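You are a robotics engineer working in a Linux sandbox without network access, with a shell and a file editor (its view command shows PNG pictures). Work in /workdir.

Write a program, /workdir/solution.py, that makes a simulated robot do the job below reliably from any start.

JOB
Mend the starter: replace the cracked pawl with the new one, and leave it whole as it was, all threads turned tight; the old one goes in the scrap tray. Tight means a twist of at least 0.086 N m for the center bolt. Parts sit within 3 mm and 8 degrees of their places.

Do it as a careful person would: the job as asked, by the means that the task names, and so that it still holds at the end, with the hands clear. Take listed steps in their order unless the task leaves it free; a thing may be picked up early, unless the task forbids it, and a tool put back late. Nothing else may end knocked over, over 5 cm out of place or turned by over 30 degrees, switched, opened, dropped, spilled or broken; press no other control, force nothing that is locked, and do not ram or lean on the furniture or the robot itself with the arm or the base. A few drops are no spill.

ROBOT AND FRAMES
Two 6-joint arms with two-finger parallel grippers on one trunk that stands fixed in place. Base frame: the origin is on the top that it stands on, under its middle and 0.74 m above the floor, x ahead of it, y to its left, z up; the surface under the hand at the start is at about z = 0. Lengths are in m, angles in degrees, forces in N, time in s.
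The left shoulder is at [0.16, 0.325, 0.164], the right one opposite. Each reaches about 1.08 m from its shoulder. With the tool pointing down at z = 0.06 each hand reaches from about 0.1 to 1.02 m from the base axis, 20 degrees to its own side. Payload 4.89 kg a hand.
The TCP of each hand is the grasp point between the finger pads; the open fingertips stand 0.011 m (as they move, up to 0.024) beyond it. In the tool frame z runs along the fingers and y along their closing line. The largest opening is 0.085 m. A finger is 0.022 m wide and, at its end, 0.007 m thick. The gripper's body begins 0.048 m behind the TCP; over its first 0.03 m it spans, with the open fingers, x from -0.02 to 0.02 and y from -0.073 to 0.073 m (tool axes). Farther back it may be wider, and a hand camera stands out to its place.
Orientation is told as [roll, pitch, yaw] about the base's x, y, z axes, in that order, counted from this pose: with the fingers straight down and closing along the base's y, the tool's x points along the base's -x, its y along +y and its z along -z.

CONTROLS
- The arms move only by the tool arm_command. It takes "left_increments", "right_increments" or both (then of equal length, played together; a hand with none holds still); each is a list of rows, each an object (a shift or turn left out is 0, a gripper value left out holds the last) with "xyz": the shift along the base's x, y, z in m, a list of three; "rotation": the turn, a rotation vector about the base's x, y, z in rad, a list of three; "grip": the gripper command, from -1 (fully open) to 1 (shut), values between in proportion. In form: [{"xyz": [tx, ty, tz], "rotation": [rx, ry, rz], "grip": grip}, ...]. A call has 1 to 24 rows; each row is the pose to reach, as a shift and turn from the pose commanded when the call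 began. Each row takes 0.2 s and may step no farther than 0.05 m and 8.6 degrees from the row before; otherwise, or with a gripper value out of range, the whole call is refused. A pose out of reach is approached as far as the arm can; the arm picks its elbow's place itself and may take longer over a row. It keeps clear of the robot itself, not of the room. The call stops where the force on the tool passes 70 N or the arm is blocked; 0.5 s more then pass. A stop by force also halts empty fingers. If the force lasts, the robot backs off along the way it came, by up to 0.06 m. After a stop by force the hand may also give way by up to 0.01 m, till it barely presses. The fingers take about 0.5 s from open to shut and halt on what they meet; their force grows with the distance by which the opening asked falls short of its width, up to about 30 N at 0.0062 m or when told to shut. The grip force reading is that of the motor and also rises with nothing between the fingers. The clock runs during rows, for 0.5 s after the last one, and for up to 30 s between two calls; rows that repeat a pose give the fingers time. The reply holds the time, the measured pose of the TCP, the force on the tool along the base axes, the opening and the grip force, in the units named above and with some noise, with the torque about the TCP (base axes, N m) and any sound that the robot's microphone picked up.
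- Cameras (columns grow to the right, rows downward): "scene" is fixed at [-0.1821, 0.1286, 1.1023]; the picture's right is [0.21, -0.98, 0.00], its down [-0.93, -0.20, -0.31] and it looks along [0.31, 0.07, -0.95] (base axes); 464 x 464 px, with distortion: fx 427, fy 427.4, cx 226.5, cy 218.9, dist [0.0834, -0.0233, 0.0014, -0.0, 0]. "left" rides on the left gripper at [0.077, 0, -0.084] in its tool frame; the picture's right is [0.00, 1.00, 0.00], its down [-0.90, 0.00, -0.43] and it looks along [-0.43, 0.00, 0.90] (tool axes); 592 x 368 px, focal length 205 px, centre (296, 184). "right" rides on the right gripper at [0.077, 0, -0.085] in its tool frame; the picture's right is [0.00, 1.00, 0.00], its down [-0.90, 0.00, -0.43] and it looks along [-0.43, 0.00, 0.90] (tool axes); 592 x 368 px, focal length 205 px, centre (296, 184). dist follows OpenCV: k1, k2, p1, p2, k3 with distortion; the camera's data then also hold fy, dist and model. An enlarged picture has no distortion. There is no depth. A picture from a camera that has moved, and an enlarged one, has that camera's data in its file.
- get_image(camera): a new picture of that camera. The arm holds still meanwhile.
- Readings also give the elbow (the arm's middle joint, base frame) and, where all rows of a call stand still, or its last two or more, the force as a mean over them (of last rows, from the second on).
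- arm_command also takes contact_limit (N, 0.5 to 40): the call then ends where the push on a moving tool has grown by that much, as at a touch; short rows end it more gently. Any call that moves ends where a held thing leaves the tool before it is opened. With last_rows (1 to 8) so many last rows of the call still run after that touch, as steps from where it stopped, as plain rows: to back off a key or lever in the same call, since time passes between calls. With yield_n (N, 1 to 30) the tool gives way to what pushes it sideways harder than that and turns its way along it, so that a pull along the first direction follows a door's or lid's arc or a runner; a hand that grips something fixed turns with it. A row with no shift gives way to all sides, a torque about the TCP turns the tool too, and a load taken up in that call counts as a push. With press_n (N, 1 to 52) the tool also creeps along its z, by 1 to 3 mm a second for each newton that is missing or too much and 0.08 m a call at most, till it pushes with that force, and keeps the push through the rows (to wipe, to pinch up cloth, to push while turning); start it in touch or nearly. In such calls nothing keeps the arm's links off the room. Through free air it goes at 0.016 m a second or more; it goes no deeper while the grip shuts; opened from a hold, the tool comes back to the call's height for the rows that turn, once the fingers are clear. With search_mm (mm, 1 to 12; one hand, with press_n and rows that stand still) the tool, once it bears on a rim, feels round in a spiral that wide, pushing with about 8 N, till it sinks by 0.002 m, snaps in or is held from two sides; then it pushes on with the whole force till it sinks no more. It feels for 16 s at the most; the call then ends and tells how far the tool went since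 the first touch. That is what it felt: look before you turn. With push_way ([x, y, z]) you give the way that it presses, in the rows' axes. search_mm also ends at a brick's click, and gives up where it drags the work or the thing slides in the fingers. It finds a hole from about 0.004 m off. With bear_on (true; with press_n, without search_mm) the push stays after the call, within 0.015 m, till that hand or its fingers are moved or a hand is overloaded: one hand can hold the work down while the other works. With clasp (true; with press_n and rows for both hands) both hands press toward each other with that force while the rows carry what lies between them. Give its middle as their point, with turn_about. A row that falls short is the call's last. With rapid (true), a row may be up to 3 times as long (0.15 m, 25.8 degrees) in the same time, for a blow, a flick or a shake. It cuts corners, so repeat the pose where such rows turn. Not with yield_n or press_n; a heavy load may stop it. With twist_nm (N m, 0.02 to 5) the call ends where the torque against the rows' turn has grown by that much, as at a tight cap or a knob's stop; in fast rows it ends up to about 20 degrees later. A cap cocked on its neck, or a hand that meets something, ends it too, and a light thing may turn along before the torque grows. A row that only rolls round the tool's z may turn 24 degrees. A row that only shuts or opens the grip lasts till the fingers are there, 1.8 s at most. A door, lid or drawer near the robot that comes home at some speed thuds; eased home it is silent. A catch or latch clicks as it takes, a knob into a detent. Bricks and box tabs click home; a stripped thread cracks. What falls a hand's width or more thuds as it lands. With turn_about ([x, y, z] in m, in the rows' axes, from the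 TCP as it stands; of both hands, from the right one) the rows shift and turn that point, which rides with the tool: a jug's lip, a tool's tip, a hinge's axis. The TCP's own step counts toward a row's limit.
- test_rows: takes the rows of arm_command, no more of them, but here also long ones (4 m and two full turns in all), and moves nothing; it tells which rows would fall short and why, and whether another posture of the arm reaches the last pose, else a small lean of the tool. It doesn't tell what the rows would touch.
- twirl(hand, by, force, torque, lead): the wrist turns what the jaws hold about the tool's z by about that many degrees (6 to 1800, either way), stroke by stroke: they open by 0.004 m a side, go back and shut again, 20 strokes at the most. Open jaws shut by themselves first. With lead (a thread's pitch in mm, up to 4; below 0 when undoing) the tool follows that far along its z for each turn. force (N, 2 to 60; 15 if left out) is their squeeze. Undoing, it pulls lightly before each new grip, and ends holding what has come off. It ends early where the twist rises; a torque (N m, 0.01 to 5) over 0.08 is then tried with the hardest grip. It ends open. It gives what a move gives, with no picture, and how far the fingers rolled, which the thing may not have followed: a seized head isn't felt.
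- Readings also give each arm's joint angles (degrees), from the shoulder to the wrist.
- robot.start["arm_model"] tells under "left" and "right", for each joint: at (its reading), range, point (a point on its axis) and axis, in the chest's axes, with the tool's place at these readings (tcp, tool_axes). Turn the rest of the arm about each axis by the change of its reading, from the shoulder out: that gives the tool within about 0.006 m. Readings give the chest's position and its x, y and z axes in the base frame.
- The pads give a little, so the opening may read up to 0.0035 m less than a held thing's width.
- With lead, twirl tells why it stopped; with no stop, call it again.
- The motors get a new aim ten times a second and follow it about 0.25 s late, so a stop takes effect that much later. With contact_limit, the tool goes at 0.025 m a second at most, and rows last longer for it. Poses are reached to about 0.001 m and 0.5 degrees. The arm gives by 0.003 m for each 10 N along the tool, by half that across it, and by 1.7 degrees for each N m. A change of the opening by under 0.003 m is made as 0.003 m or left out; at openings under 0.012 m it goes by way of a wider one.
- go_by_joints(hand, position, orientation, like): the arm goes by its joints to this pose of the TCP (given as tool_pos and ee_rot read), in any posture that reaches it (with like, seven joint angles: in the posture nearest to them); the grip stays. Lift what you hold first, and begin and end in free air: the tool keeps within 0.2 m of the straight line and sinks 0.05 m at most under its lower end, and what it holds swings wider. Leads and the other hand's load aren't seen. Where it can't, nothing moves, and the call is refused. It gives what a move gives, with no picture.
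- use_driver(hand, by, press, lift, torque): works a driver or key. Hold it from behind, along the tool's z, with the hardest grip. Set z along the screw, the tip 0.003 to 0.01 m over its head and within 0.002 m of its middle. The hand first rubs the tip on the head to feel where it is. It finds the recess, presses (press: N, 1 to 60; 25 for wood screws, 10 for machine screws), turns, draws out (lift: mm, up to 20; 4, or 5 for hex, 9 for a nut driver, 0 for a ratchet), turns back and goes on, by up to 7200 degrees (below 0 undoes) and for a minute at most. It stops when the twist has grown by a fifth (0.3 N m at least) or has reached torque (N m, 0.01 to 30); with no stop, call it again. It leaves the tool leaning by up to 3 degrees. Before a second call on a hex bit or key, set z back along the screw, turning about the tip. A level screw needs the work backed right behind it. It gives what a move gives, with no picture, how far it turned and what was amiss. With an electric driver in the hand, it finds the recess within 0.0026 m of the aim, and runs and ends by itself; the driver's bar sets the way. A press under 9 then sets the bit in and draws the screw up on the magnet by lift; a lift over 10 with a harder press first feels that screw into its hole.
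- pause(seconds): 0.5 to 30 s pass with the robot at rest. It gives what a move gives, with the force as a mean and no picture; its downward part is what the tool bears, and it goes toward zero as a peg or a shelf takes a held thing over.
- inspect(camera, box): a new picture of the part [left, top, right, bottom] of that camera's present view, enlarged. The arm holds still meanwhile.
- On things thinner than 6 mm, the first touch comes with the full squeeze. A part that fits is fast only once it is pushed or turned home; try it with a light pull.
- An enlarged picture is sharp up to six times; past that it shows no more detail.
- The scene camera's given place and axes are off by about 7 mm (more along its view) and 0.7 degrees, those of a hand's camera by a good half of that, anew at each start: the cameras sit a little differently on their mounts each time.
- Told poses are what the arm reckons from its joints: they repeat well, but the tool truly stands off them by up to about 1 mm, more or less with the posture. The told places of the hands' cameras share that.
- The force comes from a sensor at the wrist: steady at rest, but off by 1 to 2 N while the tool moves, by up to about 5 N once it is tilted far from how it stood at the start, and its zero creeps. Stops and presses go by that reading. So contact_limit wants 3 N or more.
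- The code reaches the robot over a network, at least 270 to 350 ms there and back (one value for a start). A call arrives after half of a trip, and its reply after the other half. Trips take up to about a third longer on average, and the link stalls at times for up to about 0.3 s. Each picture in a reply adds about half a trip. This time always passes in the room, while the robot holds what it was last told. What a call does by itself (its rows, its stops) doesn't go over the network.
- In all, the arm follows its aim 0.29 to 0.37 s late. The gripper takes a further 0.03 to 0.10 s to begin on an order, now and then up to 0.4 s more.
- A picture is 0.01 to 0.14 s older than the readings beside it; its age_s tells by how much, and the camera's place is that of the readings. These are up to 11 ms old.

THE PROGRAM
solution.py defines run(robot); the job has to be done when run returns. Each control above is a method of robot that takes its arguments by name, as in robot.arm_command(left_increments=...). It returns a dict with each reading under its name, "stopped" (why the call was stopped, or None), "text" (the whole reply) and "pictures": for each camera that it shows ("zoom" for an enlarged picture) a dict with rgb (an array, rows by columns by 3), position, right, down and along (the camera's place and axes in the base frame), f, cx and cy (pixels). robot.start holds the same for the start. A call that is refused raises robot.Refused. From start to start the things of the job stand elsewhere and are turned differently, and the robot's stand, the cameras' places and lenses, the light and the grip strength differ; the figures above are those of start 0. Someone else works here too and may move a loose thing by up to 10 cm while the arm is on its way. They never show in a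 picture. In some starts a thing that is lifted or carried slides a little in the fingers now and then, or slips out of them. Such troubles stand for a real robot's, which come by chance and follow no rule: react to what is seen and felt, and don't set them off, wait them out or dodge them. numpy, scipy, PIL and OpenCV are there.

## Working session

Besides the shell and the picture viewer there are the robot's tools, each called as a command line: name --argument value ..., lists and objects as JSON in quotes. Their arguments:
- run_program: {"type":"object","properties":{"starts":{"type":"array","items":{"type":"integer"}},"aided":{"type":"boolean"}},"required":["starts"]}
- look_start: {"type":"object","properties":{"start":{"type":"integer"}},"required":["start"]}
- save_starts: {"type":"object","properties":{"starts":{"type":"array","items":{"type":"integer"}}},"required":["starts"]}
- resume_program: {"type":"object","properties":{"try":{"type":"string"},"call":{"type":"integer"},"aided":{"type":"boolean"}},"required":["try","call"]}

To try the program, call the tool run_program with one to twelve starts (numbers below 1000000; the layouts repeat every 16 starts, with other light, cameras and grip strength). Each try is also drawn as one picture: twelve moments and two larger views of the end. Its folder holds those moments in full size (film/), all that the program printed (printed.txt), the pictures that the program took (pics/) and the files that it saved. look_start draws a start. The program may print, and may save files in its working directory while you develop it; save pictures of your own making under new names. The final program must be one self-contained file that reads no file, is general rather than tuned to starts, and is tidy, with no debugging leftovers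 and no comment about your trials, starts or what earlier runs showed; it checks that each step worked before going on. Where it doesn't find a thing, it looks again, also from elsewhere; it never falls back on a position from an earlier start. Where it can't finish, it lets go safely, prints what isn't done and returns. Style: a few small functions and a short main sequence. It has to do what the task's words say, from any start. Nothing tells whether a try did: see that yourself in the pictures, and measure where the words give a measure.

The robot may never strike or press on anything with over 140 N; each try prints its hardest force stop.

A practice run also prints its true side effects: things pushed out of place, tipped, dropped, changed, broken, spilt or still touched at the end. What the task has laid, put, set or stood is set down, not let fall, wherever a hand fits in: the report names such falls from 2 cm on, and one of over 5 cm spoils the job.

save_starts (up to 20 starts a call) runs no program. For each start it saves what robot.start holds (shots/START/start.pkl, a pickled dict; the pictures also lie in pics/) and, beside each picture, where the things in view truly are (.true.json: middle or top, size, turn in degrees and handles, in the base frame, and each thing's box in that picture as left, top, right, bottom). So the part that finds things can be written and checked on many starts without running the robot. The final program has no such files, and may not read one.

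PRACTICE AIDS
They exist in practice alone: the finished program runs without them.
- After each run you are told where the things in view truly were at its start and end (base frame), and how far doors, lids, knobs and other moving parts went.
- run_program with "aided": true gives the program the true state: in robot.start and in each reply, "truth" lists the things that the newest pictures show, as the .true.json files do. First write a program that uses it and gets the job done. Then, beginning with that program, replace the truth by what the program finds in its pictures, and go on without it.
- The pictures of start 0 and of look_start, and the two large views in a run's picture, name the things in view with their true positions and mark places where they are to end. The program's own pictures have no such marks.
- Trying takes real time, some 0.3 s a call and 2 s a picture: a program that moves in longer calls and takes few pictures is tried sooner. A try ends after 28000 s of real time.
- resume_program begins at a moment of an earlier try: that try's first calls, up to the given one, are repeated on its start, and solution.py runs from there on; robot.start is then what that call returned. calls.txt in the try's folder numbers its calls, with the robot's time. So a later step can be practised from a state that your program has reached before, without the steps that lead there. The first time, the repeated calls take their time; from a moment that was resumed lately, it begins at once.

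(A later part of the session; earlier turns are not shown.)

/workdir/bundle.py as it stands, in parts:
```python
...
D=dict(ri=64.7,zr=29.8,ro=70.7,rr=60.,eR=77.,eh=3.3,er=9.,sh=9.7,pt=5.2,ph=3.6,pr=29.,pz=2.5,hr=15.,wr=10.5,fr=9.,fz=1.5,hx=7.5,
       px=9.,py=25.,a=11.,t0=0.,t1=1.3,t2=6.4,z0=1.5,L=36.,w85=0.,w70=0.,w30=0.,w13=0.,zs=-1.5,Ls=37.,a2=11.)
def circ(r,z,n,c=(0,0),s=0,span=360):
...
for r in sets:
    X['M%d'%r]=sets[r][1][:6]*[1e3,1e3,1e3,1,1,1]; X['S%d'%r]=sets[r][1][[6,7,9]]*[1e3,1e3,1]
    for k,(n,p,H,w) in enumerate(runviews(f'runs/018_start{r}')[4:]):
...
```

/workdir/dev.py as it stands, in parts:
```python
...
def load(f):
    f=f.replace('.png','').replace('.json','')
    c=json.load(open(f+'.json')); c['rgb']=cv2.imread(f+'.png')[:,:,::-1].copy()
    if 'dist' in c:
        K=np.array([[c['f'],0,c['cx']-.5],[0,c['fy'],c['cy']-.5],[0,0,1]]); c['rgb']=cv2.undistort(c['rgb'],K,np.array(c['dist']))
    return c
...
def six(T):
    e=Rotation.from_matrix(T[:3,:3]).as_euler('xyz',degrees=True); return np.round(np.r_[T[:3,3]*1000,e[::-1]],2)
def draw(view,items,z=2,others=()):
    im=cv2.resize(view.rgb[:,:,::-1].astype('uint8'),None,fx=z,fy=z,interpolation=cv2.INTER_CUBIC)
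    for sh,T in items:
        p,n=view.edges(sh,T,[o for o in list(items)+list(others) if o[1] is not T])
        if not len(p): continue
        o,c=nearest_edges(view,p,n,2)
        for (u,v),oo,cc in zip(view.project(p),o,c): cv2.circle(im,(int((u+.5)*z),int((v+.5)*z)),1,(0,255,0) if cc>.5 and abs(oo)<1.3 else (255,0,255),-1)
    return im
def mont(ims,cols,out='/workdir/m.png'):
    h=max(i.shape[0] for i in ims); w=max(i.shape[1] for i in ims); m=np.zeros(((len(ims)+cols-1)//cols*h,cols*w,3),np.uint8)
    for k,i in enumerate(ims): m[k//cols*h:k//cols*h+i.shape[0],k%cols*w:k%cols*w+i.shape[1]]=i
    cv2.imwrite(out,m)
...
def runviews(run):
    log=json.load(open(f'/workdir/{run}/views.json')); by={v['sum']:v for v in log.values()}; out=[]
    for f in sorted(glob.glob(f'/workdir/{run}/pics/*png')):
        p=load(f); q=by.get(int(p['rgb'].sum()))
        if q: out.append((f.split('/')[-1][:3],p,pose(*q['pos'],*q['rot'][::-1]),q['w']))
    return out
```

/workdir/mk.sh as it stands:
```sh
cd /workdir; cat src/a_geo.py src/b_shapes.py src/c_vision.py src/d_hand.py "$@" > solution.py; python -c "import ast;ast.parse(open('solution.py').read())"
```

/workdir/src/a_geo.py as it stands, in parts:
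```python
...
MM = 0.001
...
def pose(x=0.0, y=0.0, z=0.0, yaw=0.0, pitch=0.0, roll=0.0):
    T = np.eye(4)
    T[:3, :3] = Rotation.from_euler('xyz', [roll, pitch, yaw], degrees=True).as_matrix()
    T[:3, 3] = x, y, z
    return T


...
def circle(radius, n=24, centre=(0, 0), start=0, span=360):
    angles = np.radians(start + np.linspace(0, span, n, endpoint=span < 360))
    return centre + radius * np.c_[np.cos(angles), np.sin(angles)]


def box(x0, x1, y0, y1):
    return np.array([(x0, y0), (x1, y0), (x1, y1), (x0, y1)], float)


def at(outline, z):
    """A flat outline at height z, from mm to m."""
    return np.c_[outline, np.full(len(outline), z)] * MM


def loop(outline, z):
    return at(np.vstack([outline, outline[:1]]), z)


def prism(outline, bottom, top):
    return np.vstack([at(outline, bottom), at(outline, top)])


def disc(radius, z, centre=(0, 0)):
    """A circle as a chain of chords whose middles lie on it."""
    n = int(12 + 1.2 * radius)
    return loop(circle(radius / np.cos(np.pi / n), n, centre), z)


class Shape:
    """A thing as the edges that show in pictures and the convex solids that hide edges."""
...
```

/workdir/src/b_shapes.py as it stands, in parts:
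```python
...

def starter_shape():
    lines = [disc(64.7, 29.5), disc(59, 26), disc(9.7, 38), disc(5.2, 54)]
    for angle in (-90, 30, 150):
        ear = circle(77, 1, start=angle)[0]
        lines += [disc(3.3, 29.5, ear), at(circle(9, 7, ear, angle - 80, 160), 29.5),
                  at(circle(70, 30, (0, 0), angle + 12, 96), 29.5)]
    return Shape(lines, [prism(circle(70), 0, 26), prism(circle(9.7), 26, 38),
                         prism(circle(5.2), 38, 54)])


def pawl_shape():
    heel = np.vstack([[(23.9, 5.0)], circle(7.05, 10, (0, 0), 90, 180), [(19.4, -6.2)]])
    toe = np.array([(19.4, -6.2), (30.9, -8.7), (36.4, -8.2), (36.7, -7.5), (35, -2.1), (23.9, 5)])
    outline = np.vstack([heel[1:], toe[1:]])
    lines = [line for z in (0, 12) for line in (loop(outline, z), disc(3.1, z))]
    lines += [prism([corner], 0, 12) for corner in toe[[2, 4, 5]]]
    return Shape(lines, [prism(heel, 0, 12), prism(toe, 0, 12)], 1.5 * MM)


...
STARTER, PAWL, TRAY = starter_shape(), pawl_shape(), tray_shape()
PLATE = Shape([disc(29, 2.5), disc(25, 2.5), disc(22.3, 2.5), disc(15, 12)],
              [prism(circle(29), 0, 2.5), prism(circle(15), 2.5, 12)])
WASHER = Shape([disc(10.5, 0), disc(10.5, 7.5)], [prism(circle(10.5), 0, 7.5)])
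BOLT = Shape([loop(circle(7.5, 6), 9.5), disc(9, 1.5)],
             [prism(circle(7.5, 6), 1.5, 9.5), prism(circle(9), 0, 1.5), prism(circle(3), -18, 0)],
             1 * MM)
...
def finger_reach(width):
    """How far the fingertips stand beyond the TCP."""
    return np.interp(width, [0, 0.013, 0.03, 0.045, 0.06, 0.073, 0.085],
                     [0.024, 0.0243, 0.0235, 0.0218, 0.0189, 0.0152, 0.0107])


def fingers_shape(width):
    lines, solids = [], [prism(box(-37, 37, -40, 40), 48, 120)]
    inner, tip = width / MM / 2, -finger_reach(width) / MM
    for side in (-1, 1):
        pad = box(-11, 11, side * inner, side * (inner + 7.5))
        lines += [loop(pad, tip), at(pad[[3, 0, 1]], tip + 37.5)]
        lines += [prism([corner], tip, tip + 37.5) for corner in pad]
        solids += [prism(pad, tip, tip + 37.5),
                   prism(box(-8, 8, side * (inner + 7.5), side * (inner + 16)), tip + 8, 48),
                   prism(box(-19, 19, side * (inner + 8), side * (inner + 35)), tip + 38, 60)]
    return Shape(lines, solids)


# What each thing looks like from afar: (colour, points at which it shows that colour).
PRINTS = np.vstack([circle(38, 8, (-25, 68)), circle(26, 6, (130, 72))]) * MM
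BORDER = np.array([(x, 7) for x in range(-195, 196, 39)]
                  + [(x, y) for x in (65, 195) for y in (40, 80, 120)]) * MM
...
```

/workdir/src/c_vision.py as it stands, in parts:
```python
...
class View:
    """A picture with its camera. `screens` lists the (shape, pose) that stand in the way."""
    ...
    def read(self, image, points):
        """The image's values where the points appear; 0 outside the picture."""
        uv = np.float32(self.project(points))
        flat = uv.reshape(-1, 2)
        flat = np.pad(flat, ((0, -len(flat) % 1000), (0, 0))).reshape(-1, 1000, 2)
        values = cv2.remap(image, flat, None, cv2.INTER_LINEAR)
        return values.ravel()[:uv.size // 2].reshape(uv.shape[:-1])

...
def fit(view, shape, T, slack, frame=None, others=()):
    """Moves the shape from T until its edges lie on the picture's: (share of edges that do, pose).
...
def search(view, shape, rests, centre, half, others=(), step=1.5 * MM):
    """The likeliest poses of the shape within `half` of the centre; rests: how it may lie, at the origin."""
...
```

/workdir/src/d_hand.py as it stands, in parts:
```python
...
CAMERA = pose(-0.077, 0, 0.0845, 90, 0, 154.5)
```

View /workdir/m.png

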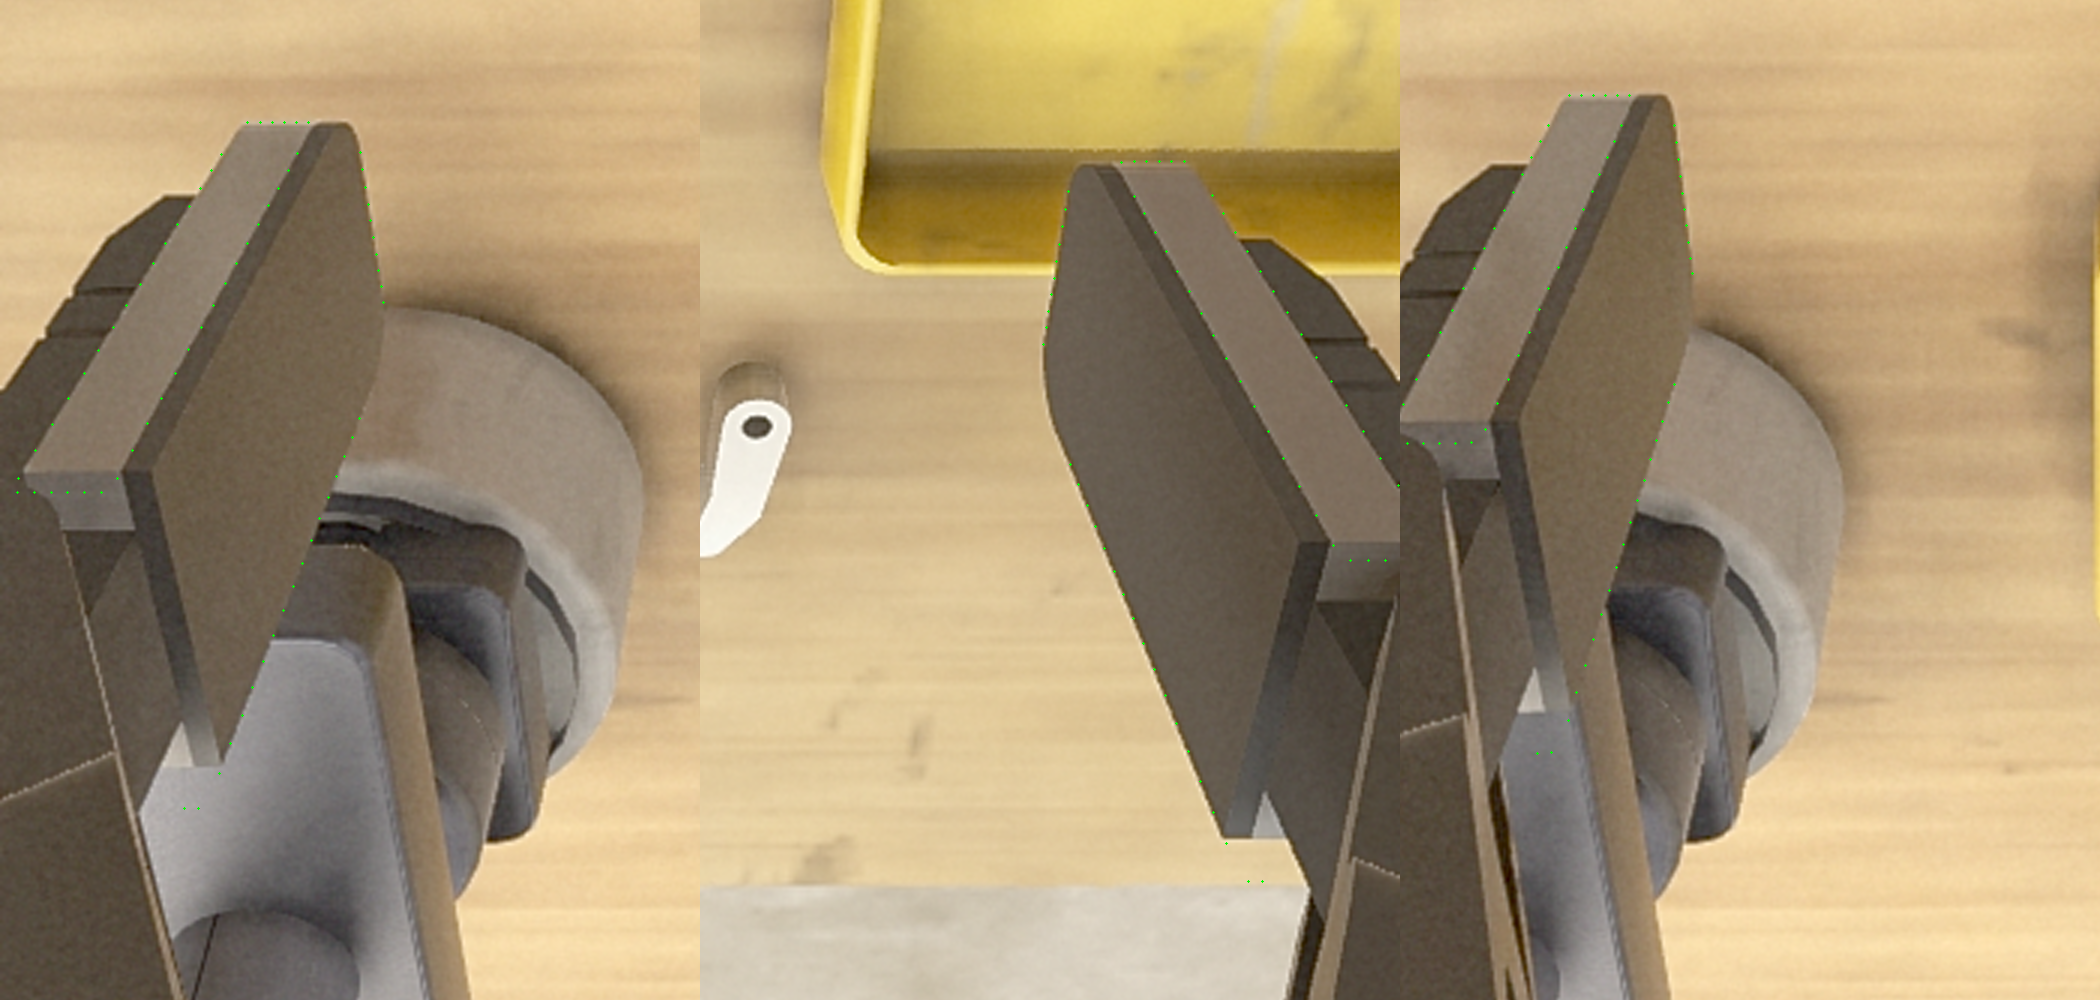

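```bash
cd /workdir; sed -i "s/z0=1.5,L=36./z0=3.,L=34.5/; s/zs=-1.5,Ls=37./zs=-3.,Ls=34./; s/t1=1.3,t2=6.4/t1=1.55,t2=6.6/; s/ri=64.7/ri=65./" bundle.py; sed -i "s/X\['M%d'%r\]=sets\[r\]\[1\]\[:6\]\*\[1e3,1e3,1e3,1,1,1\]/X['M%d'%r]=pickle.load(open('bundle.pkl','rb'))['M%d'%r]/" bundle.py
python bundle.py pr | tail -14; python bundle.py pr a a2 | tail -14
```

```text
2 0.2597345868126847
{'ri': 65.01, 'zr': 29.68, 'ro': 70.95, 'rr': 60.27, 'eR': 76.95, 'eh': 3.34, 'er': 9.15, 'sh': 9.93, 'pt': 5.5, 'ph': 3.15, 'pr': 29.0, 'pz': 2.23, 'hr': 14.97, 'wr': 10.32, 'fr': 9.0, 'fz': 1.5, 'hx': 7.28, 'px': 9.0, 'py': 25.0, 'a': 11.45, 't0': 0.02, 't1': 1.55, 't2': 6.63, 'z0': 3.42, 'L': 33.74, 'w85': -0.1, 'w70': -0.16, 'w30': 0.04, 'w13': 0.11, 'zs': -3.54, 'Ls': 33.73, 'a2': 10.47}
M26 [ 2.08  2.88  4.98 -0.01 -0.12  0.21]
S26 [ 26.26 200.55 -88.1 ]
M21 [ 1.02 -4.04  0.97 -0.31 -0.1   0.  ]
S21 [  50.78  164.04 -104.08]
M12 [ 3.66 -3.26 -4.28 -0.16 -0.05  0.18]
S12 [ 160.32 -148.39   85.84]
M3 [ 0.63 -0.78 -5.64  0.21 -0.28  0.16]
S3 [  74.42 -178.     91.18]
M8 [ 3.77 -1.51 -3.79  0.07  0.25 -0.11]
Sa [156.33  20.64 -84.39]
Sb [155.45  21.38 -83.33]
{np.str_('eh'): 0.34, np.str_('er'): 0.27, np.str_('f1'): 0.2, np.str_('f2'): 0.21, np.str_('f3'): 0.26, np.str_('f4'): 0.36, np.str_('f5'): 0.24, np.str_('f6'): 0.22, np.str_('f7'): 0.24, np.str_('hr'): 0.4, np.str_('hx'): 0.41, np.str_('pb'): 0.44, np.str_('ph'): 0.54, np.str_('pr'): 0.29, np.str_('pt'): 0.38, np.str_('ri'): 0.23, np.str_('ro'): 0.24, np.str_('rr'): 0.2, np.str_('sh'): 0.52, np.str_('wr'): 0.35}
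2 0.2552699110018473
{'ri': 64.96, 'zr': 29.62, 'ro': 70.88, 'rr': 60.2, 'eR': 76.87, 'eh': 3.28, 'er': 9.16, 'sh': 9.91, 'pt': 5.47, 'ph': 3.13, 'pr': 29.0, 'pz': 2.25, 'hr': 15.0, 'wr': 10.37, 'fr': 9.0, 'fz': 1.5, 'hx': 7.27, 'px': 9.0, 'py': 25.0, 'a': 11.0, 't0': 0.05, 't1': 1.57, 't2': 6.65, 'z0': 3.08, 'L': 33.91, 'w85': -0.05, 'w70': -0.14, 'w30': 0.03, 'w13': 0.09, 'zs': -3.52, 'Ls': 33.78, 'a2': 11.0}
M26 [ 2.47  2.88  4.81 -0.01  0.05  0.21]
S26 [ 26.25 200.55 -88.11]
M21 [ 1.4  -4.04  0.8  -0.31  0.07  0.  ]
S21 [  50.77  164.04 -104.08]
M12 [ 4.03 -3.27 -4.47 -0.15  0.13  0.19]
S12 [ 160.33 -148.4    85.85]
M3 [ 0.99 -0.78 -5.82  0.21 -0.11  0.16]
S3 [  74.42 -178.     91.18]
M8 [ 3.87 -1.51 -3.96  0.07  0.27 -0.11]
Sa [156.34  20.64 -84.41]
Sb [155.45  21.38 -83.28]
{np.str_('eh'): 0.34, np.str_('er'): 0.28, np.str_('f1'): 0.2, np.str_('f2'): 0.2, np.str_('f3'): 0.23, np.str_('f4'): 0.33, np.str_('f5'): 0.24, np.str_('f6'): 0.23, np.str_('f7'): 0.23, np.str_('hr'): 0.33, np.str_('hx'): 0.38, np.str_('pb'): 0.5, np.str_('ph'): 0.64, np.str_('pr'): 0.28, np.str_('pt'): 0.47, np.str_('ri'): 0.23, np.str_('ro'): 0.25, np.str_('rr'): 0.19, np.str_('sh'): 0.56, np.str_('wr'): 0.33}
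```

```bash
cd /workdir; python - <<'E'
s=open('src/b_shapes.py').read()
a=s.index('def starter_shape'); b=s.index('def pawl_shape')
s=s[:a]+'''def starter_shape():
    lines = [disc(65, 29.6), disc(60.2, 26), disc(9.9, 38), disc(5.5, 54)]
    for angle in (-90, 30, 150):
        ear = circle(76.9, 1, start=angle)[0]
        lines += [disc(3.3, 29.6, ear), at(circle(9.25, 8, ear, angle - 70, 140), 29.6),
                  at(circle(70.9, 30, (0, 0), angle + 13, 94), 29.6)]
    return Shape(lines, [prism(circle(70), 0, 26), prism(circle(10), 26, 38),
                         prism(circle(5.5), 38, 54)])


'''+s[b:]
s=s.replace("""PLATE = Shape([disc(29, 2.5), disc(25, 2.5), disc(22.3, 2.5), disc(15, 12)],
              [prism(circle(29), 0, 2.5), prism(circle(15), 2.5, 12)])""","""PLATE = Shape([disc(29, 2.25), disc(15, 12), disc(15, 2.25)],
              [prism(circle(29), 0, 2.25), prism(circle(15), 2.25, 12)])""")
s=s.replace("Shape([disc(10.5, 0), disc(10.5, 7.5)]","Shape([disc(10.5, 0), disc(10.4, 7.5)]").replace("loop(circle(7.5, 6), 9.5)","loop(circle(7.3, 6), 9.5)")
a=s.index('def fingers_shape'); b=s.index('# What each thing looks')
s=s[:a]+'''def fingers_shape(width):
    lines, solids = [], [prism(box(-37, 37, -40, 40), 48, 120)]
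    tip = -finger_reach(width) / MM
    for side in (-1, 1):
        face, seam, back, link, knuckle = side * (width / MM / 2 + np.array([0.05, 1.57, 6.65, 16, 35]))
        lines += [MM * np.array(line) + (0, 0, tip * MM) for line in (
            [(-11, seam, 3.1), (-11, back, 3.1), (-11, back, 37), (-11, seam, 37), (-11, seam, 3.1)],
            [(-7, face, -0.4), (7, face, -0.4)], [(11, face, 5), (11, face, 36.9), (11, seam, 36.9)])]
        solids += [prism(box(-11, 11, face, back), tip + 3.1, tip + 36.9),
                   prism(box(-9, 9, face, back), tip, tip + 3.1),
                   prism(box(-7.5, 7.5, back, link), tip + 10, 48),
                   prism(box(-19, 19, back, knuckle), tip + 42, 60)]
    return Shape(lines, solids, 1 * MM)


'''+s[b:]
open('src/b_shapes.py','w').write(s)
E
cat > t8.py <<'E'
from dev import *
X=pickle.load(open('bundle.pkl','rb')); ims=[]
for r in (26,21,12,3):
    q=X['M%d'%r]; M=pose(*q[:3]*MM,*q[3:])
    for n,p,H,w in runviews(f'runs/018_start{r}')[-5:]:
        v=View(p,CAMERA); sh=fingers_shape(w); t=time.time()
        c=search(v,sh,[pose(z=z*MM) for z in range(-12,13)],np.zeros(3),.011,step=.7*MM)
        s,T=max((fit(v,sh,T,[.001,.001,.001,.4,.4,.4]) for T in c[:3]),key=lambda q:q[0])
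        print(r,w,round(s,2),six(pose(z=.024)@M@T@pose(z=-.024)),round(time.time()-t,1))
E
python t8.py
```

```text
26 0.0851 1.0 [-0.05  0.02  0.18 -0.11 -0.14 -0.02] 0.2
26 0.0703 1.0 [ 0.03 -0.01  0.03  0.03 -0.09  0.01] 0.2
26 0.0553 1.0 [ 0.06 -0.    0.05  0.02 -0.13  0.  ] 0.2
26 0.0304 1.0 [ 0.16 -0.01 -0.16 -0.04 -0.02 -0.  ] 0.2
26 0.0133 1.0 [ 0.13 -0.01 -0.02 -0.08 -0.09 -0.01] 0.2
21 0.0851 1.0 [-0.14  0.01 -0.   -0.03  0.02  0.06] 0.2
21 0.0703 1.0 [-0.03  0.01 -0.2  -0.    0.08  0.04] 0.2
21 0.0551 1.0 [-0.14  0.01  0.33 -0.06 -0.1   0.03] 0.2
21 0.0304 1.0 [ 0.2   0.03 -0.06 -0.13 -0.1   0.03] 0.2
21 0.0133 1.0 [ 0.09  0.02  0.07 -0.14 -0.06  0.03] 0.2
12 0.0853 0.99 [ 0.02  0.01 -0.27 -0.03  0.1   0.01] 0.2
12 0.0703 1.0 [-0.03  0.02 -0.3  -0.03  0.16  0.02] 0.2
12 0.0552 0.99 [-0.09  0.01 -0.07 -0.04  0.09  0.02] 0.2
12 0.0304 0.99 [ 0.1   0.02 -0.34 -0.01  0.2   0.02] 0.2
12 0.0132 0.99 [-0.18  0.    0.37  0.03 -0.13  0.04] 0.2
3 0.0851 0.98 [-0.07  0.02  0.01 -0.02 -0.02  0.06] 0.2
3 0.0703 1.0 [ 0.04  0.02 -0.16 -0.02  0.03  0.05] 0.2
3 0.0551 0.99 [-0.21  0.01  0.18 -0.02  0.06  0.04] 0.2
3 0.0303 1.0 [-0.02  0.02  0.03 -0.03  0.05  0.06] 0.2
3 0.0133 0.99 [ 0.08  0.03  0.02 -0.01 -0.01  0.06] 0.2
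```

```bash
cd /workdir; cat > t9.py <<'E'
from dev import *
X=pickle.load(open('bundle.pkl','rb')); ims=[]
q=X['M8']; M=pose(*q[:3]*MM,*q[3:])
def V(f,w):
    p=load(f); H=View(p).camera@inv(CAMERA); return View(p,H@M@CAMERA,[(fingers_shape(w),H)]),H
S0=pose(.15545,.02138,0,-83.3); seat=pose(-.009,-.025,.026)
for n in (71,73,75,78,80,82,84):
    v,H=V(f'runs/009_start8/pics/{n:03d}_zoom',.05)
    oth=[(PAWL,S0@seat),(PAWL,S0@pose(yaw=180)@seat)]
    s,S=fit(v,STARTER,S0,[.001,.001,.001,1,.3,.3],others=oth); out=[]
    it=[(STARTER,S)]
    for k in (0,180):
        s2,P=fit(v,PAWL,S@pose(yaw=k)@seat,[.001,.001,.0005,3,.3,.3],others=[(STARTER,S)]); out+=[round(s2,2),six(inv(S@pose(yaw=k))@P)[:4]]; it.append((PAWL,P))
    print(n,round(s,2),six(S),*out)
    if n in(71,78): ims.append(draw(v,it,2))
v,H=V('runs/009_start8/pics/061_zoom',.0299)
s,P=fit(v,PLATE,H@pose(z=-.0285),[.001,.001,.001,.1,1,1]); print(s,six(inv(H)@P))
oth=[(PLATE,P),(WASHER,P@pose(z=.012)),(BOLT,P@pose(z=.0195))]
s,W=fit(v,WASHER,oth[1][1],[.001,.001,.0002,.1,.2,.2],others=[oth[0],oth[2]]); print(s,six(inv(P)@W))
c=search(v,BOLT,[pose(z=oth[2][1][2,3],yaw=y) for y in range(0,60,5)],P[:3,3],.003,oth[:2],.5*MM)
s,B=fit(v,BOLT,c[0],[.001,.001,.0002,5,.5,.5],others=oth[:2]); print(s,six(inv(P)@B))
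ims.append(draw(v,[(PLATE,P),(WASHER,W),(BOLT,B)],2))
v,H=V('runs/015_start8/pics/019_zoom',.085)
c=search(v,TRAY,[pose(yaw=y) for y in range(0,180,3)],np.array([.02,-.18,0]),.04,step=2*MM)
s,T=fit(v,TRAY,c[0],[.002,.002,.001,2,.3,.3]); print(s,six(T)); ims.append(draw(v,[(TRAY,T)],2))
mont(ims,2)
E
python t9.py
```

```text
71 0.99 [155.5   21.19  -0.25 -83.16  -0.21  -0.2 ] 1.0 [ -8.97 -25.03  26.11   0.44] 0.97 [ -9.1  -24.85  26.32   0.13]
73 1.0 [155.24  21.39  -0.14 -83.31   0.08  -0.2 ] 0.88 [ -9.01 -25.29  25.71   0.64] 0.91 [ -9.01 -24.81  26.48   0.68]
75 0.95 [155.01  21.29  -0.19 -83.26  -0.01  -0.09] 0.9 [ -8.83 -25.26  25.88   0.65] 1.0 [ -8.95 -24.89  26.52   0.64]
78 0.95 [155.53  21.37  -0.14 -83.32  -0.1   -0.  ] 1.0 [ -8.87 -24.9   26.17   0.54] 0.8 [ -8.87 -24.83  26.44   0.15]
80 0.99 [155.6   21.15  -0.06 -83.2   -0.05   0.07] 0.9 [ -9.11 -24.93  26.26   0.54] 0.88 [ -8.91 -25.    26.24   0.46]
82 0.95 [155.5   21.51  -0.28 -83.3    0.03  -0.  ] 1.0 [ -9.18 -25.03  26.14   0.84] 0.83 [ -8.68 -25.23  25.89   0.75]
84 0.94 [155.54  21.46   0.09 -83.27  -0.05  -0.03] 0.97 [ -8.97 -25.07  25.96   0.55] 1.0 [ -9.   -24.78  26.64   0.42]
0.736024 [ -0.24   0.27 -27.37   0.     1.02  -0.32]
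0.9444444 [-0.04 -0.17 11.57  0.    0.07 -0.03]
0.9574095 [ -0.88  -0.01  19.35 117.83  -0.12  -1.  ]
0.8723599 [   9.47 -191.58    0.05   90.9     0.23    0.13]
```

View /workdir/m.png

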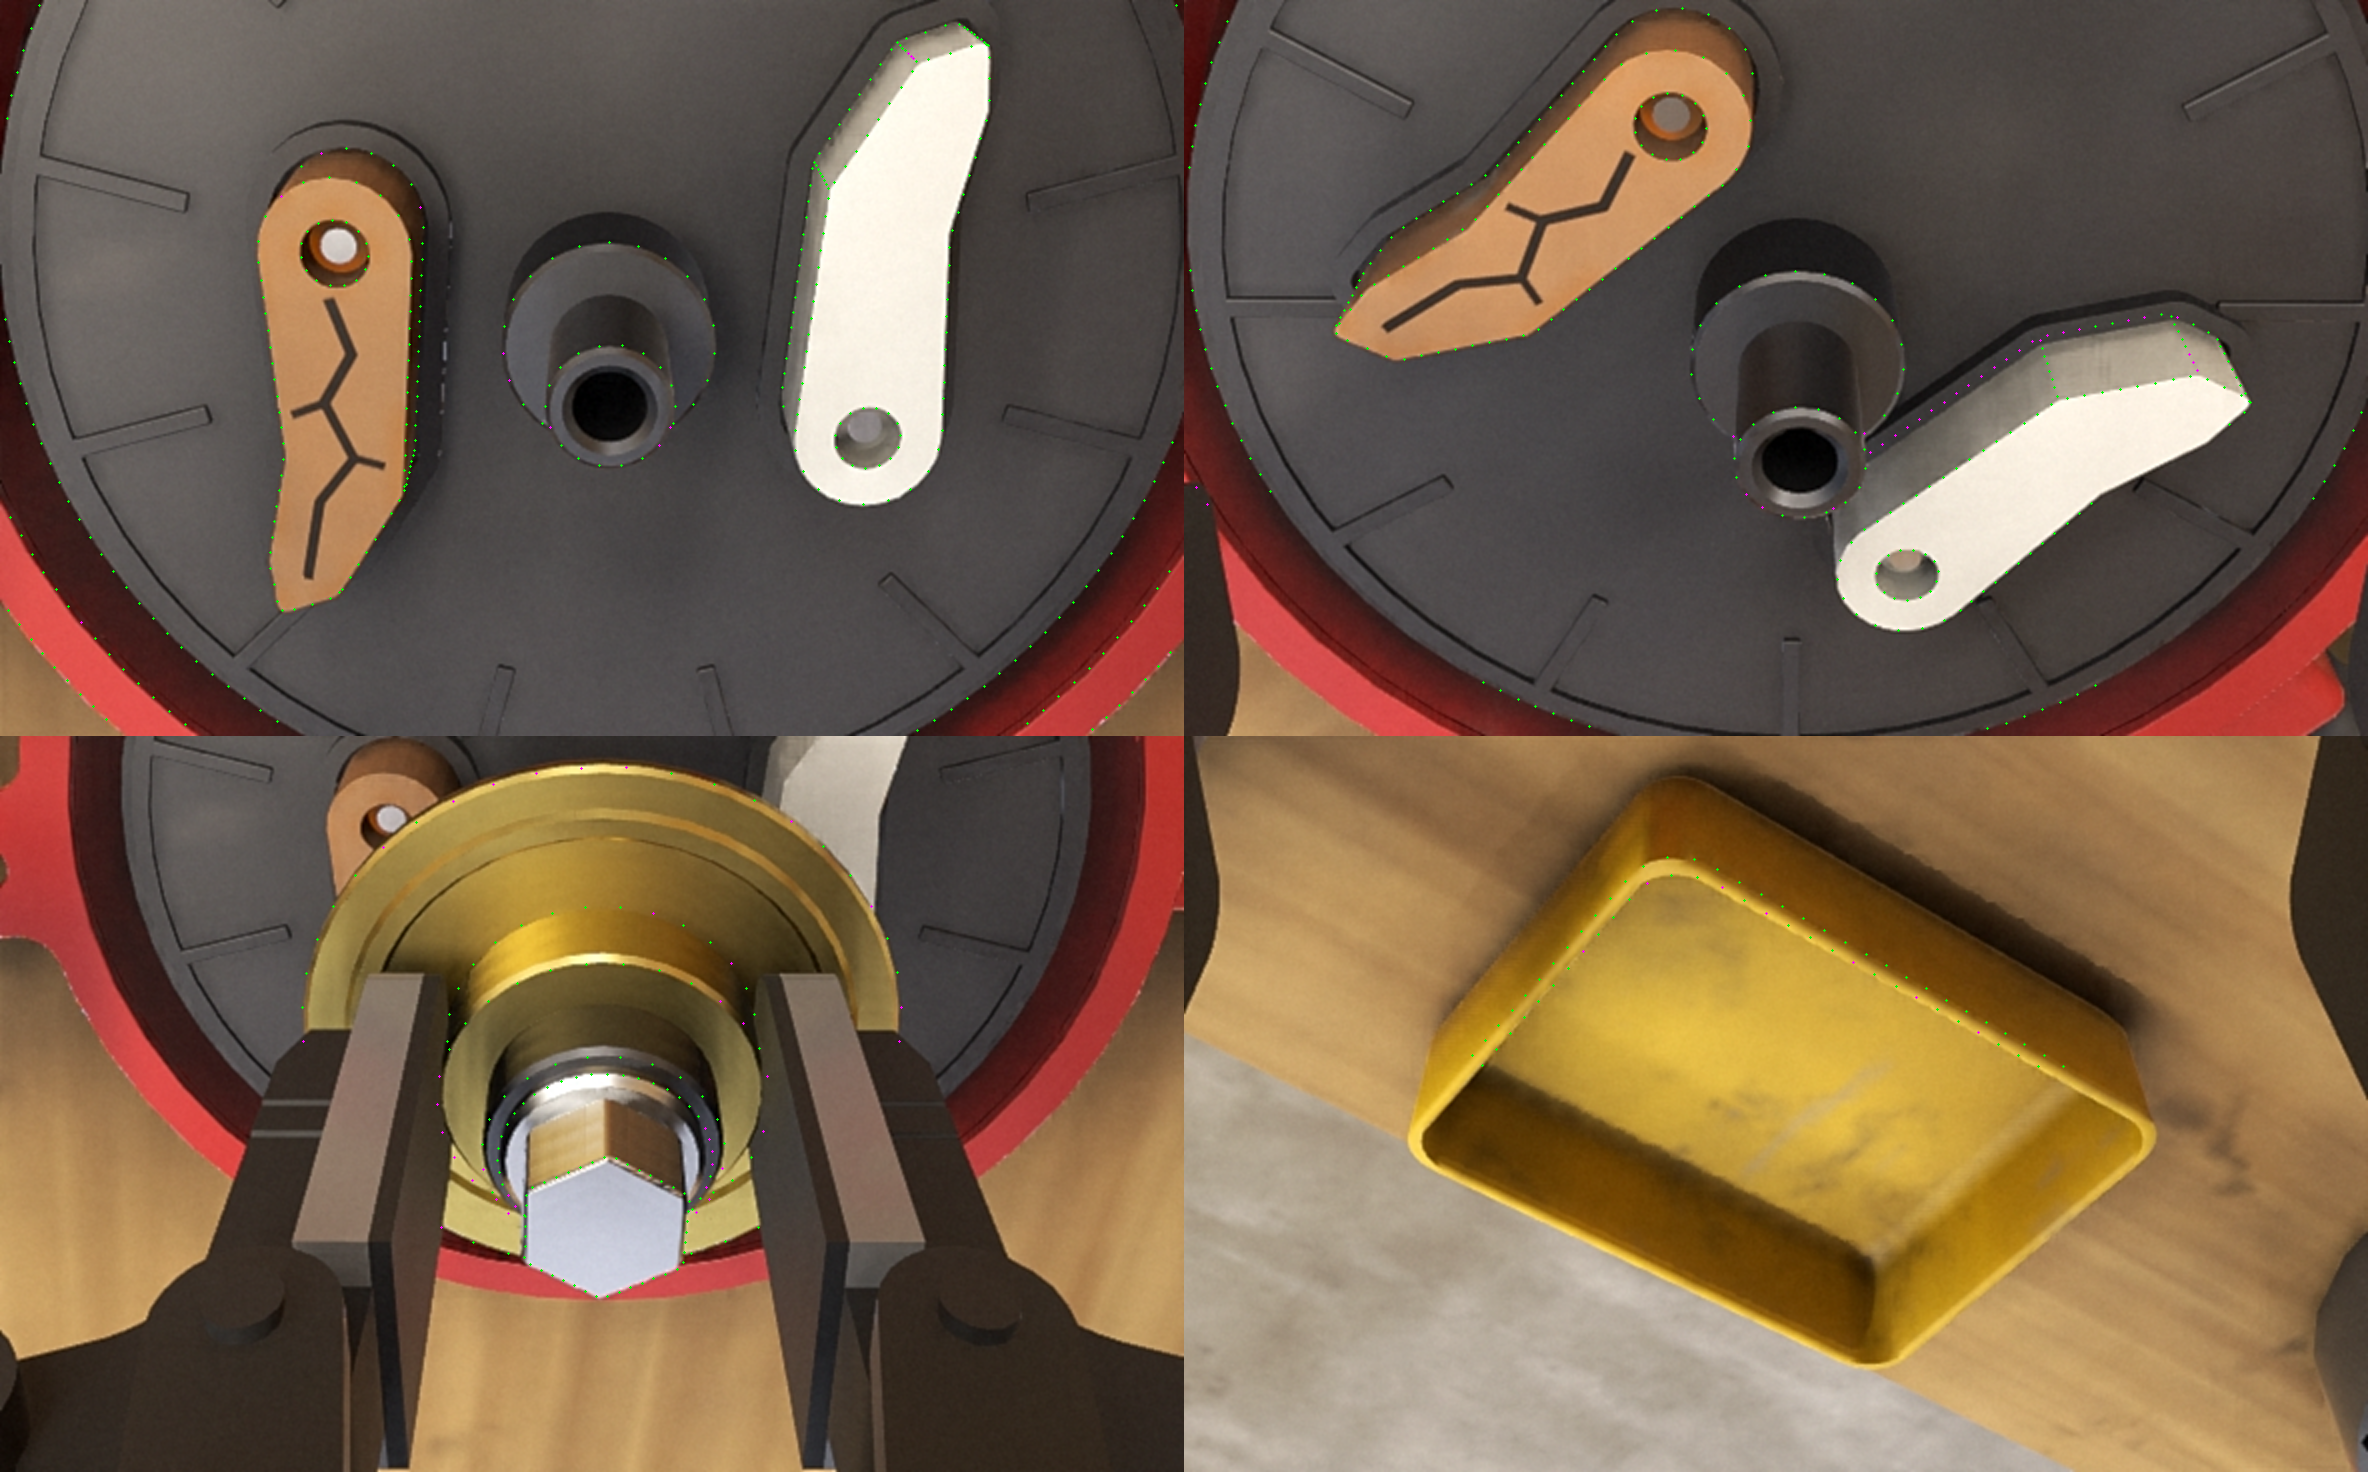

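```bash
cd /workdir; python - <<'E'
import cv2,numpy as np
a=cv2.imread('runs/009_start8/pics/068_zoom.png')[0:290,150:465]; b=cv2.imread('runs/009_start8/pics/058_zoom.png')[0:290,135:480]
cv2.imwrite('m.png',cv2.resize(np.hstack([a,b]),None,fx=3.3,fy=3.3,interpolation=cv2.INTER_CUBIC))
E
```

```text
(no output)
```

View /workdir/m.png

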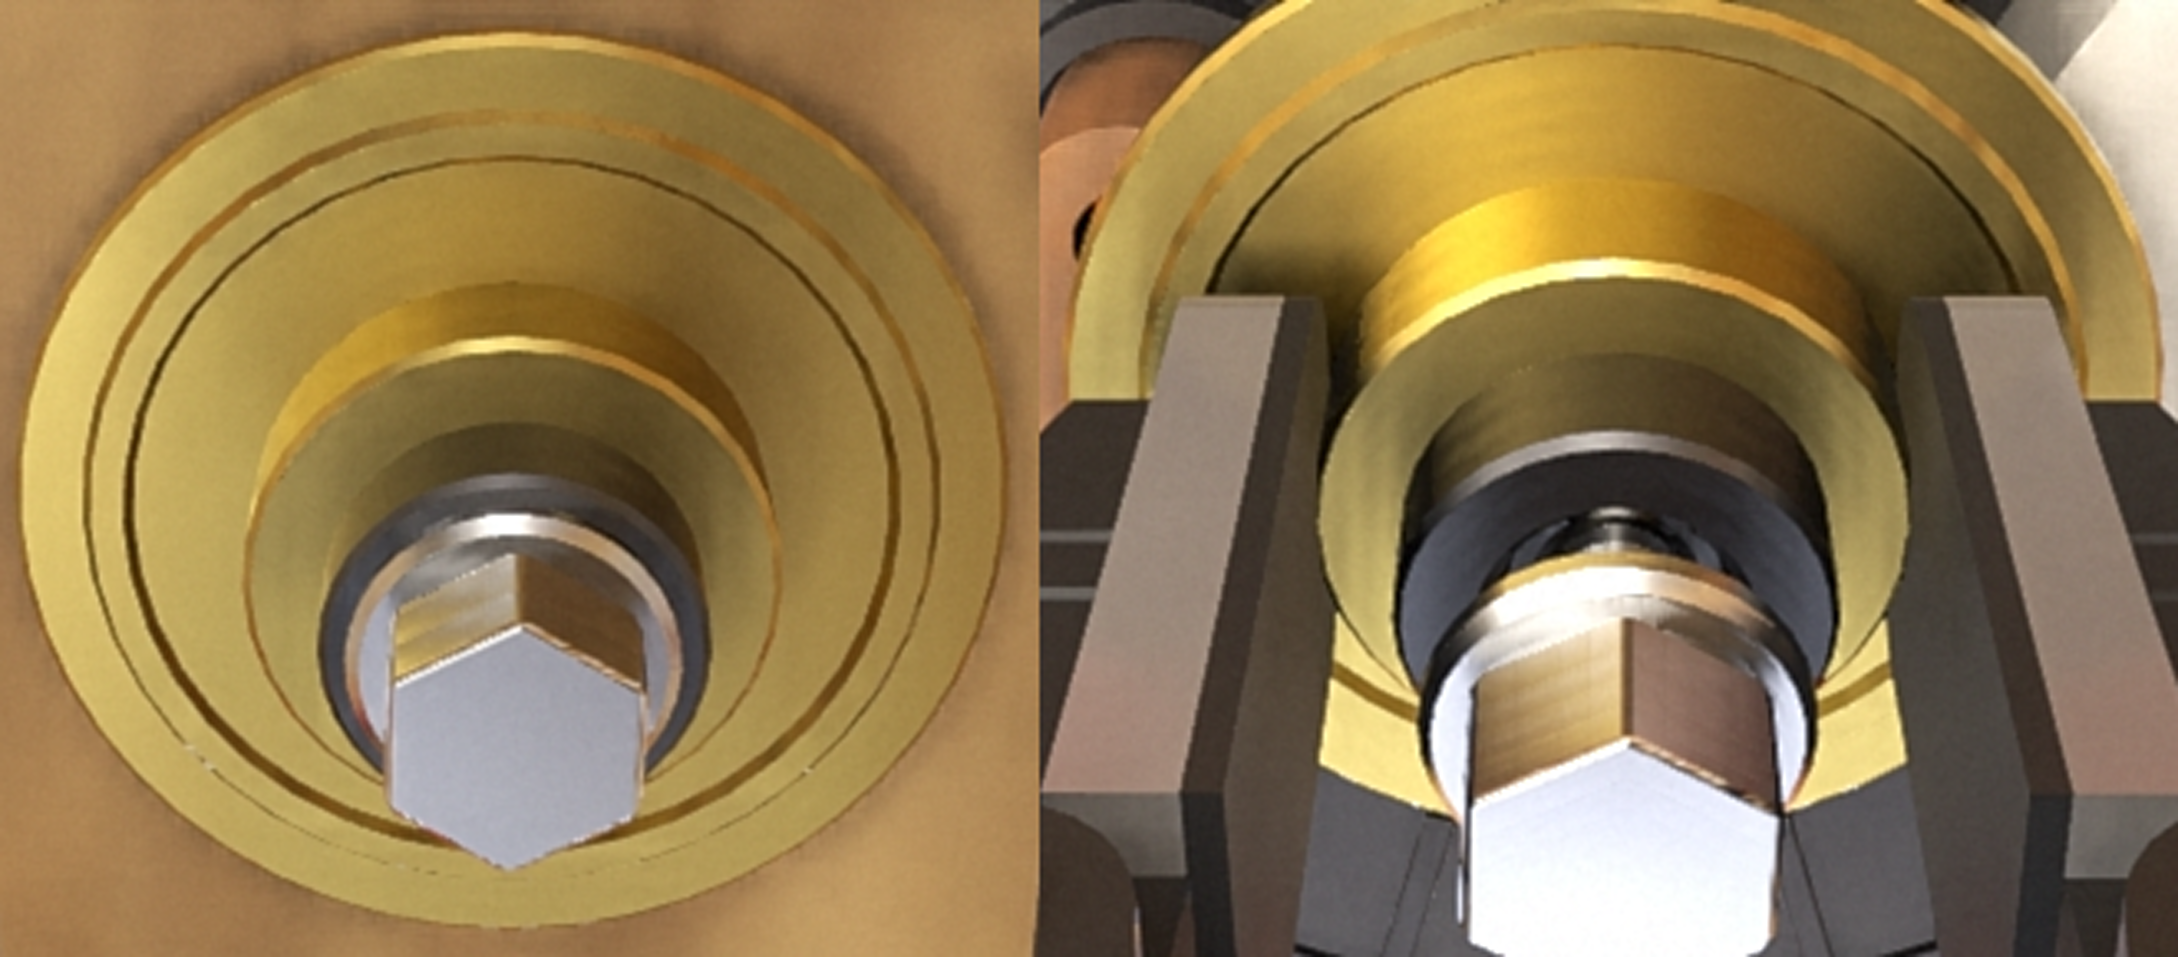

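```bash
cd /workdir; sed -n '/^def run/,$p' runs/013_start19/solution.py; grep -h -A3 -i "twirl\|stopped" runs/004_start8/printed.txt | cut -c1-330 | sed 's/ q \[[^]]*\]//' | head -24; grep -h ">>" runs/009_start8/printed.txt runs/010_start8/printed.txt | cut -c1-300 | head
```

```text
def run(robot):
    a=Arm(robot,'left'); b=np.array([0.074,-0.179,0])
    def line(tag=''): print(tag,a.pos[2],round(a.yaw,1),a.get('force'),a.get('torque')[2],a.get('gripper_width'),'bolt',truth(a.r,N[0])['yaw'],truth(a.r,N[3])['yaw'],str(a.r['stopped'])[:60])
    a.r=robot.twirl(hand='left',by=90,lead=1.0,force=30,torque=0.12); line('twirl'); print(a.r['text'][-120:])
    a.move(b+[0,0,0.1],-60); a.cmd([{'grip':1}]); c=np.array(truth(a.r,N[0])['centre']); c[2]=0
    a.move(c+[0,0,0.094],-60); a.move(c+[0,0,0.088],-60,step=0.002,contact_limit=4); line('touch')
    for P in (20,35,50):
        a.cmd([{'xyz':[0,0,0]}]*14,press_n=P,bear_on=True); line('press')
        for i in range(4):
            a.cmd([{'rotation':[0,0,-np.radians(2*k)]} for k in range(1,6)],press_n=P,bear_on=True); line()
touch t 12.6 [0.2002 0.1799 0.0107] [  0.    0.2 -84.2] F [0.5 0.1 0.9] T [-0.05  0.05  0.03] w 0.0852 gf 0.1 STOP stopped in row 18 (left hand): the force on the tool changed by as much as was asked; the commanded pose now lies on the row's line, as far along as the tool got
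    >> ["stopped in row 18 (left hand): the force on the tool changed by as much as was asked; the commanded pose now lies on the row's line, as far along as the tool got"]
pause t 13.9 [0.2002 0.1799 0.0107] [  0.    0.2 -84.2] F [ 0.4 -0.1  0.8] T [-0.01  0.06  0.03] w 0.0852 gf 0.2 STOP None
w t 16.5 [0.1995 0.1803 0.0318] [  0.3   0.  -83.8] F [ 0.5 -0.2 -0.1] T [0.05 0.06 0.03] w 0.0604 gf 0.1 STOP None
touch t 19.1 [0.2003 0.1796 0.0189] [  0.2   0.  -83.8] F [ 0.4 -0.5  0.8] T [0.05 0.07 0.04] w 0.0604 gf 0.2 STOP stopped in row 9 (left hand): the force on the tool changed by as much as was asked; the commanded pose now lies on the row's line, as far along as the tool got
    >> ["stopped in row 9 (left hand): the force on the tool changed by as much as was asked; the commanded pose now lies on the row's line, as far along as the tool got"]
pause t 20.5 [0.2003 0.1796 0.0189] [  0.2   0.  -83.8] F [ 0.6 -0.5  0.7] T [0.05 0.09 0.04] w 0.0604 gf 0.0 STOP None
w t 23.3 [0.1998 0.1806 0.0314] [ -0.3   0.1 -84.3] F [ 0.4  0.1 -0.6] T [-0.02  0.07  0.  ] w 0.0304 gf 0.1 STOP None
touch t 25.4 [0.2    0.1803 0.0235] [ -0.3   0.1 -84.3] F [0.1 0.  1. ] T [-0.02  0.01  0.02] w 0.0304 gf 0.0 STOP stopped in row 7 (left hand): the force on the tool changed by as much as was asked; the commanded pose now lies on the row's line, as far along as the tool got
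    >> ["stopped in row 7 (left hand): the force on the tool changed by as much as was asked; the commanded pose now lies on the row's line, as far along as the tool got"]
pause t 26.7 [0.2    0.1803 0.0236] [ -0.3   0.1 -84.3] F [-0.1 -0.3  0.5] T [0.01 0.   0.02] w 0.0304 gf 0.0 STOP None
w t 29.3 [0.1996 0.1806 0.032 ] [  0.1  -0.5 -83.8] F [ 0.4 -0.2 -0.4] T [0.03 0.06 0.  ] w 0.0133 gf 0.0 STOP None
touch t 31.4 [0.2    0.1802 0.0243] [  0.1   0.  -83.8] F [0.3 0.  0.7] T [0.01 0.09 0.03] w 0.0133 gf 0.0 STOP stopped in row 6 (left hand): the force on the tool changed by as much as was asked; the commanded pose now lies on the row's line, as far along as the tool got
    >> ["stopped in row 6 (left hand): the force on the tool changed by as much as was asked; the commanded pose now lies on the row's line, as far along as the tool got"]
pause t 32.8 [0.2001 0.1802 0.0243] [  0.2   0.  -83.8] F [ 0.4 -0.2  0.1] T [0.   0.05 0.03] w 0.0133 gf 0.0 STOP None
w t 35.4 [0.1999 0.1804 0.0314] [  0.2   0.  -84.3] F [ 0.3 -0.2 -0.3] T [0.03 0.05 0.01] w 0.0 gf 30.7 STOP None
touch t 37.5 [0.2001 0.1793 0.0239] [  0.1   0.  -84.3] F [0.2 0.1 1.1] T [-0.03  0.01  0.02] w 0.0 gf 31.3 STOP stopped in row 7 (left hand): the force on the tool changed by as much as was asked; the commanded pose now lies on the row's line, as far along as the tool got
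    >> ["stopped in row 7 (left hand): the force on the tool changed by as much as was asked; the commanded pose now lies on the row's line, as far along as the tool got"]
pause t 38.9 [0.2    0.1793 0.0239] [  0.1   0.  -84.3] F [0.  0.3 0.6] T [-0.03  0.01  0.02] w 0.0 gf 30.4 STOP None
 t 46.0 [0.1576 0.0207 0.0854] [ -0.2  -0.1 -84.3] F [0.2 0.  0.4] T [0.   0.03 0.02] w 0.0299 gf 0.0 STOP None
shut t 47.9 [0.1573 0.0208 0.0853] [  0.2  -0.2 -84.3] F [-0.4  0.   0.5] T [-0.02  0.12  0.01] w 0.0128 gf 42.8 STOP None
twirl t 101.5 [0.1576 0.0196 0.0875] [ 0.1 -0.2 95.2] F [ 0.   0.  -0.1] T [0.01 0.02 0.01] w 0.0196 gf 0.1 STOP None
    >> ['fingers rolled: -720.0', 'strokes: 5']
      center bolt [0.157, 0.021, 0.055] -85.0 0 [0.041, 0.069]
    >> ['fingers rolled: 900.0', 'strokes: 6']
    >> ['fingers rolled: 900.0', 'strokes: 6']
    >> ['fingers rolled: 364.0', 'strokes: 4']
```

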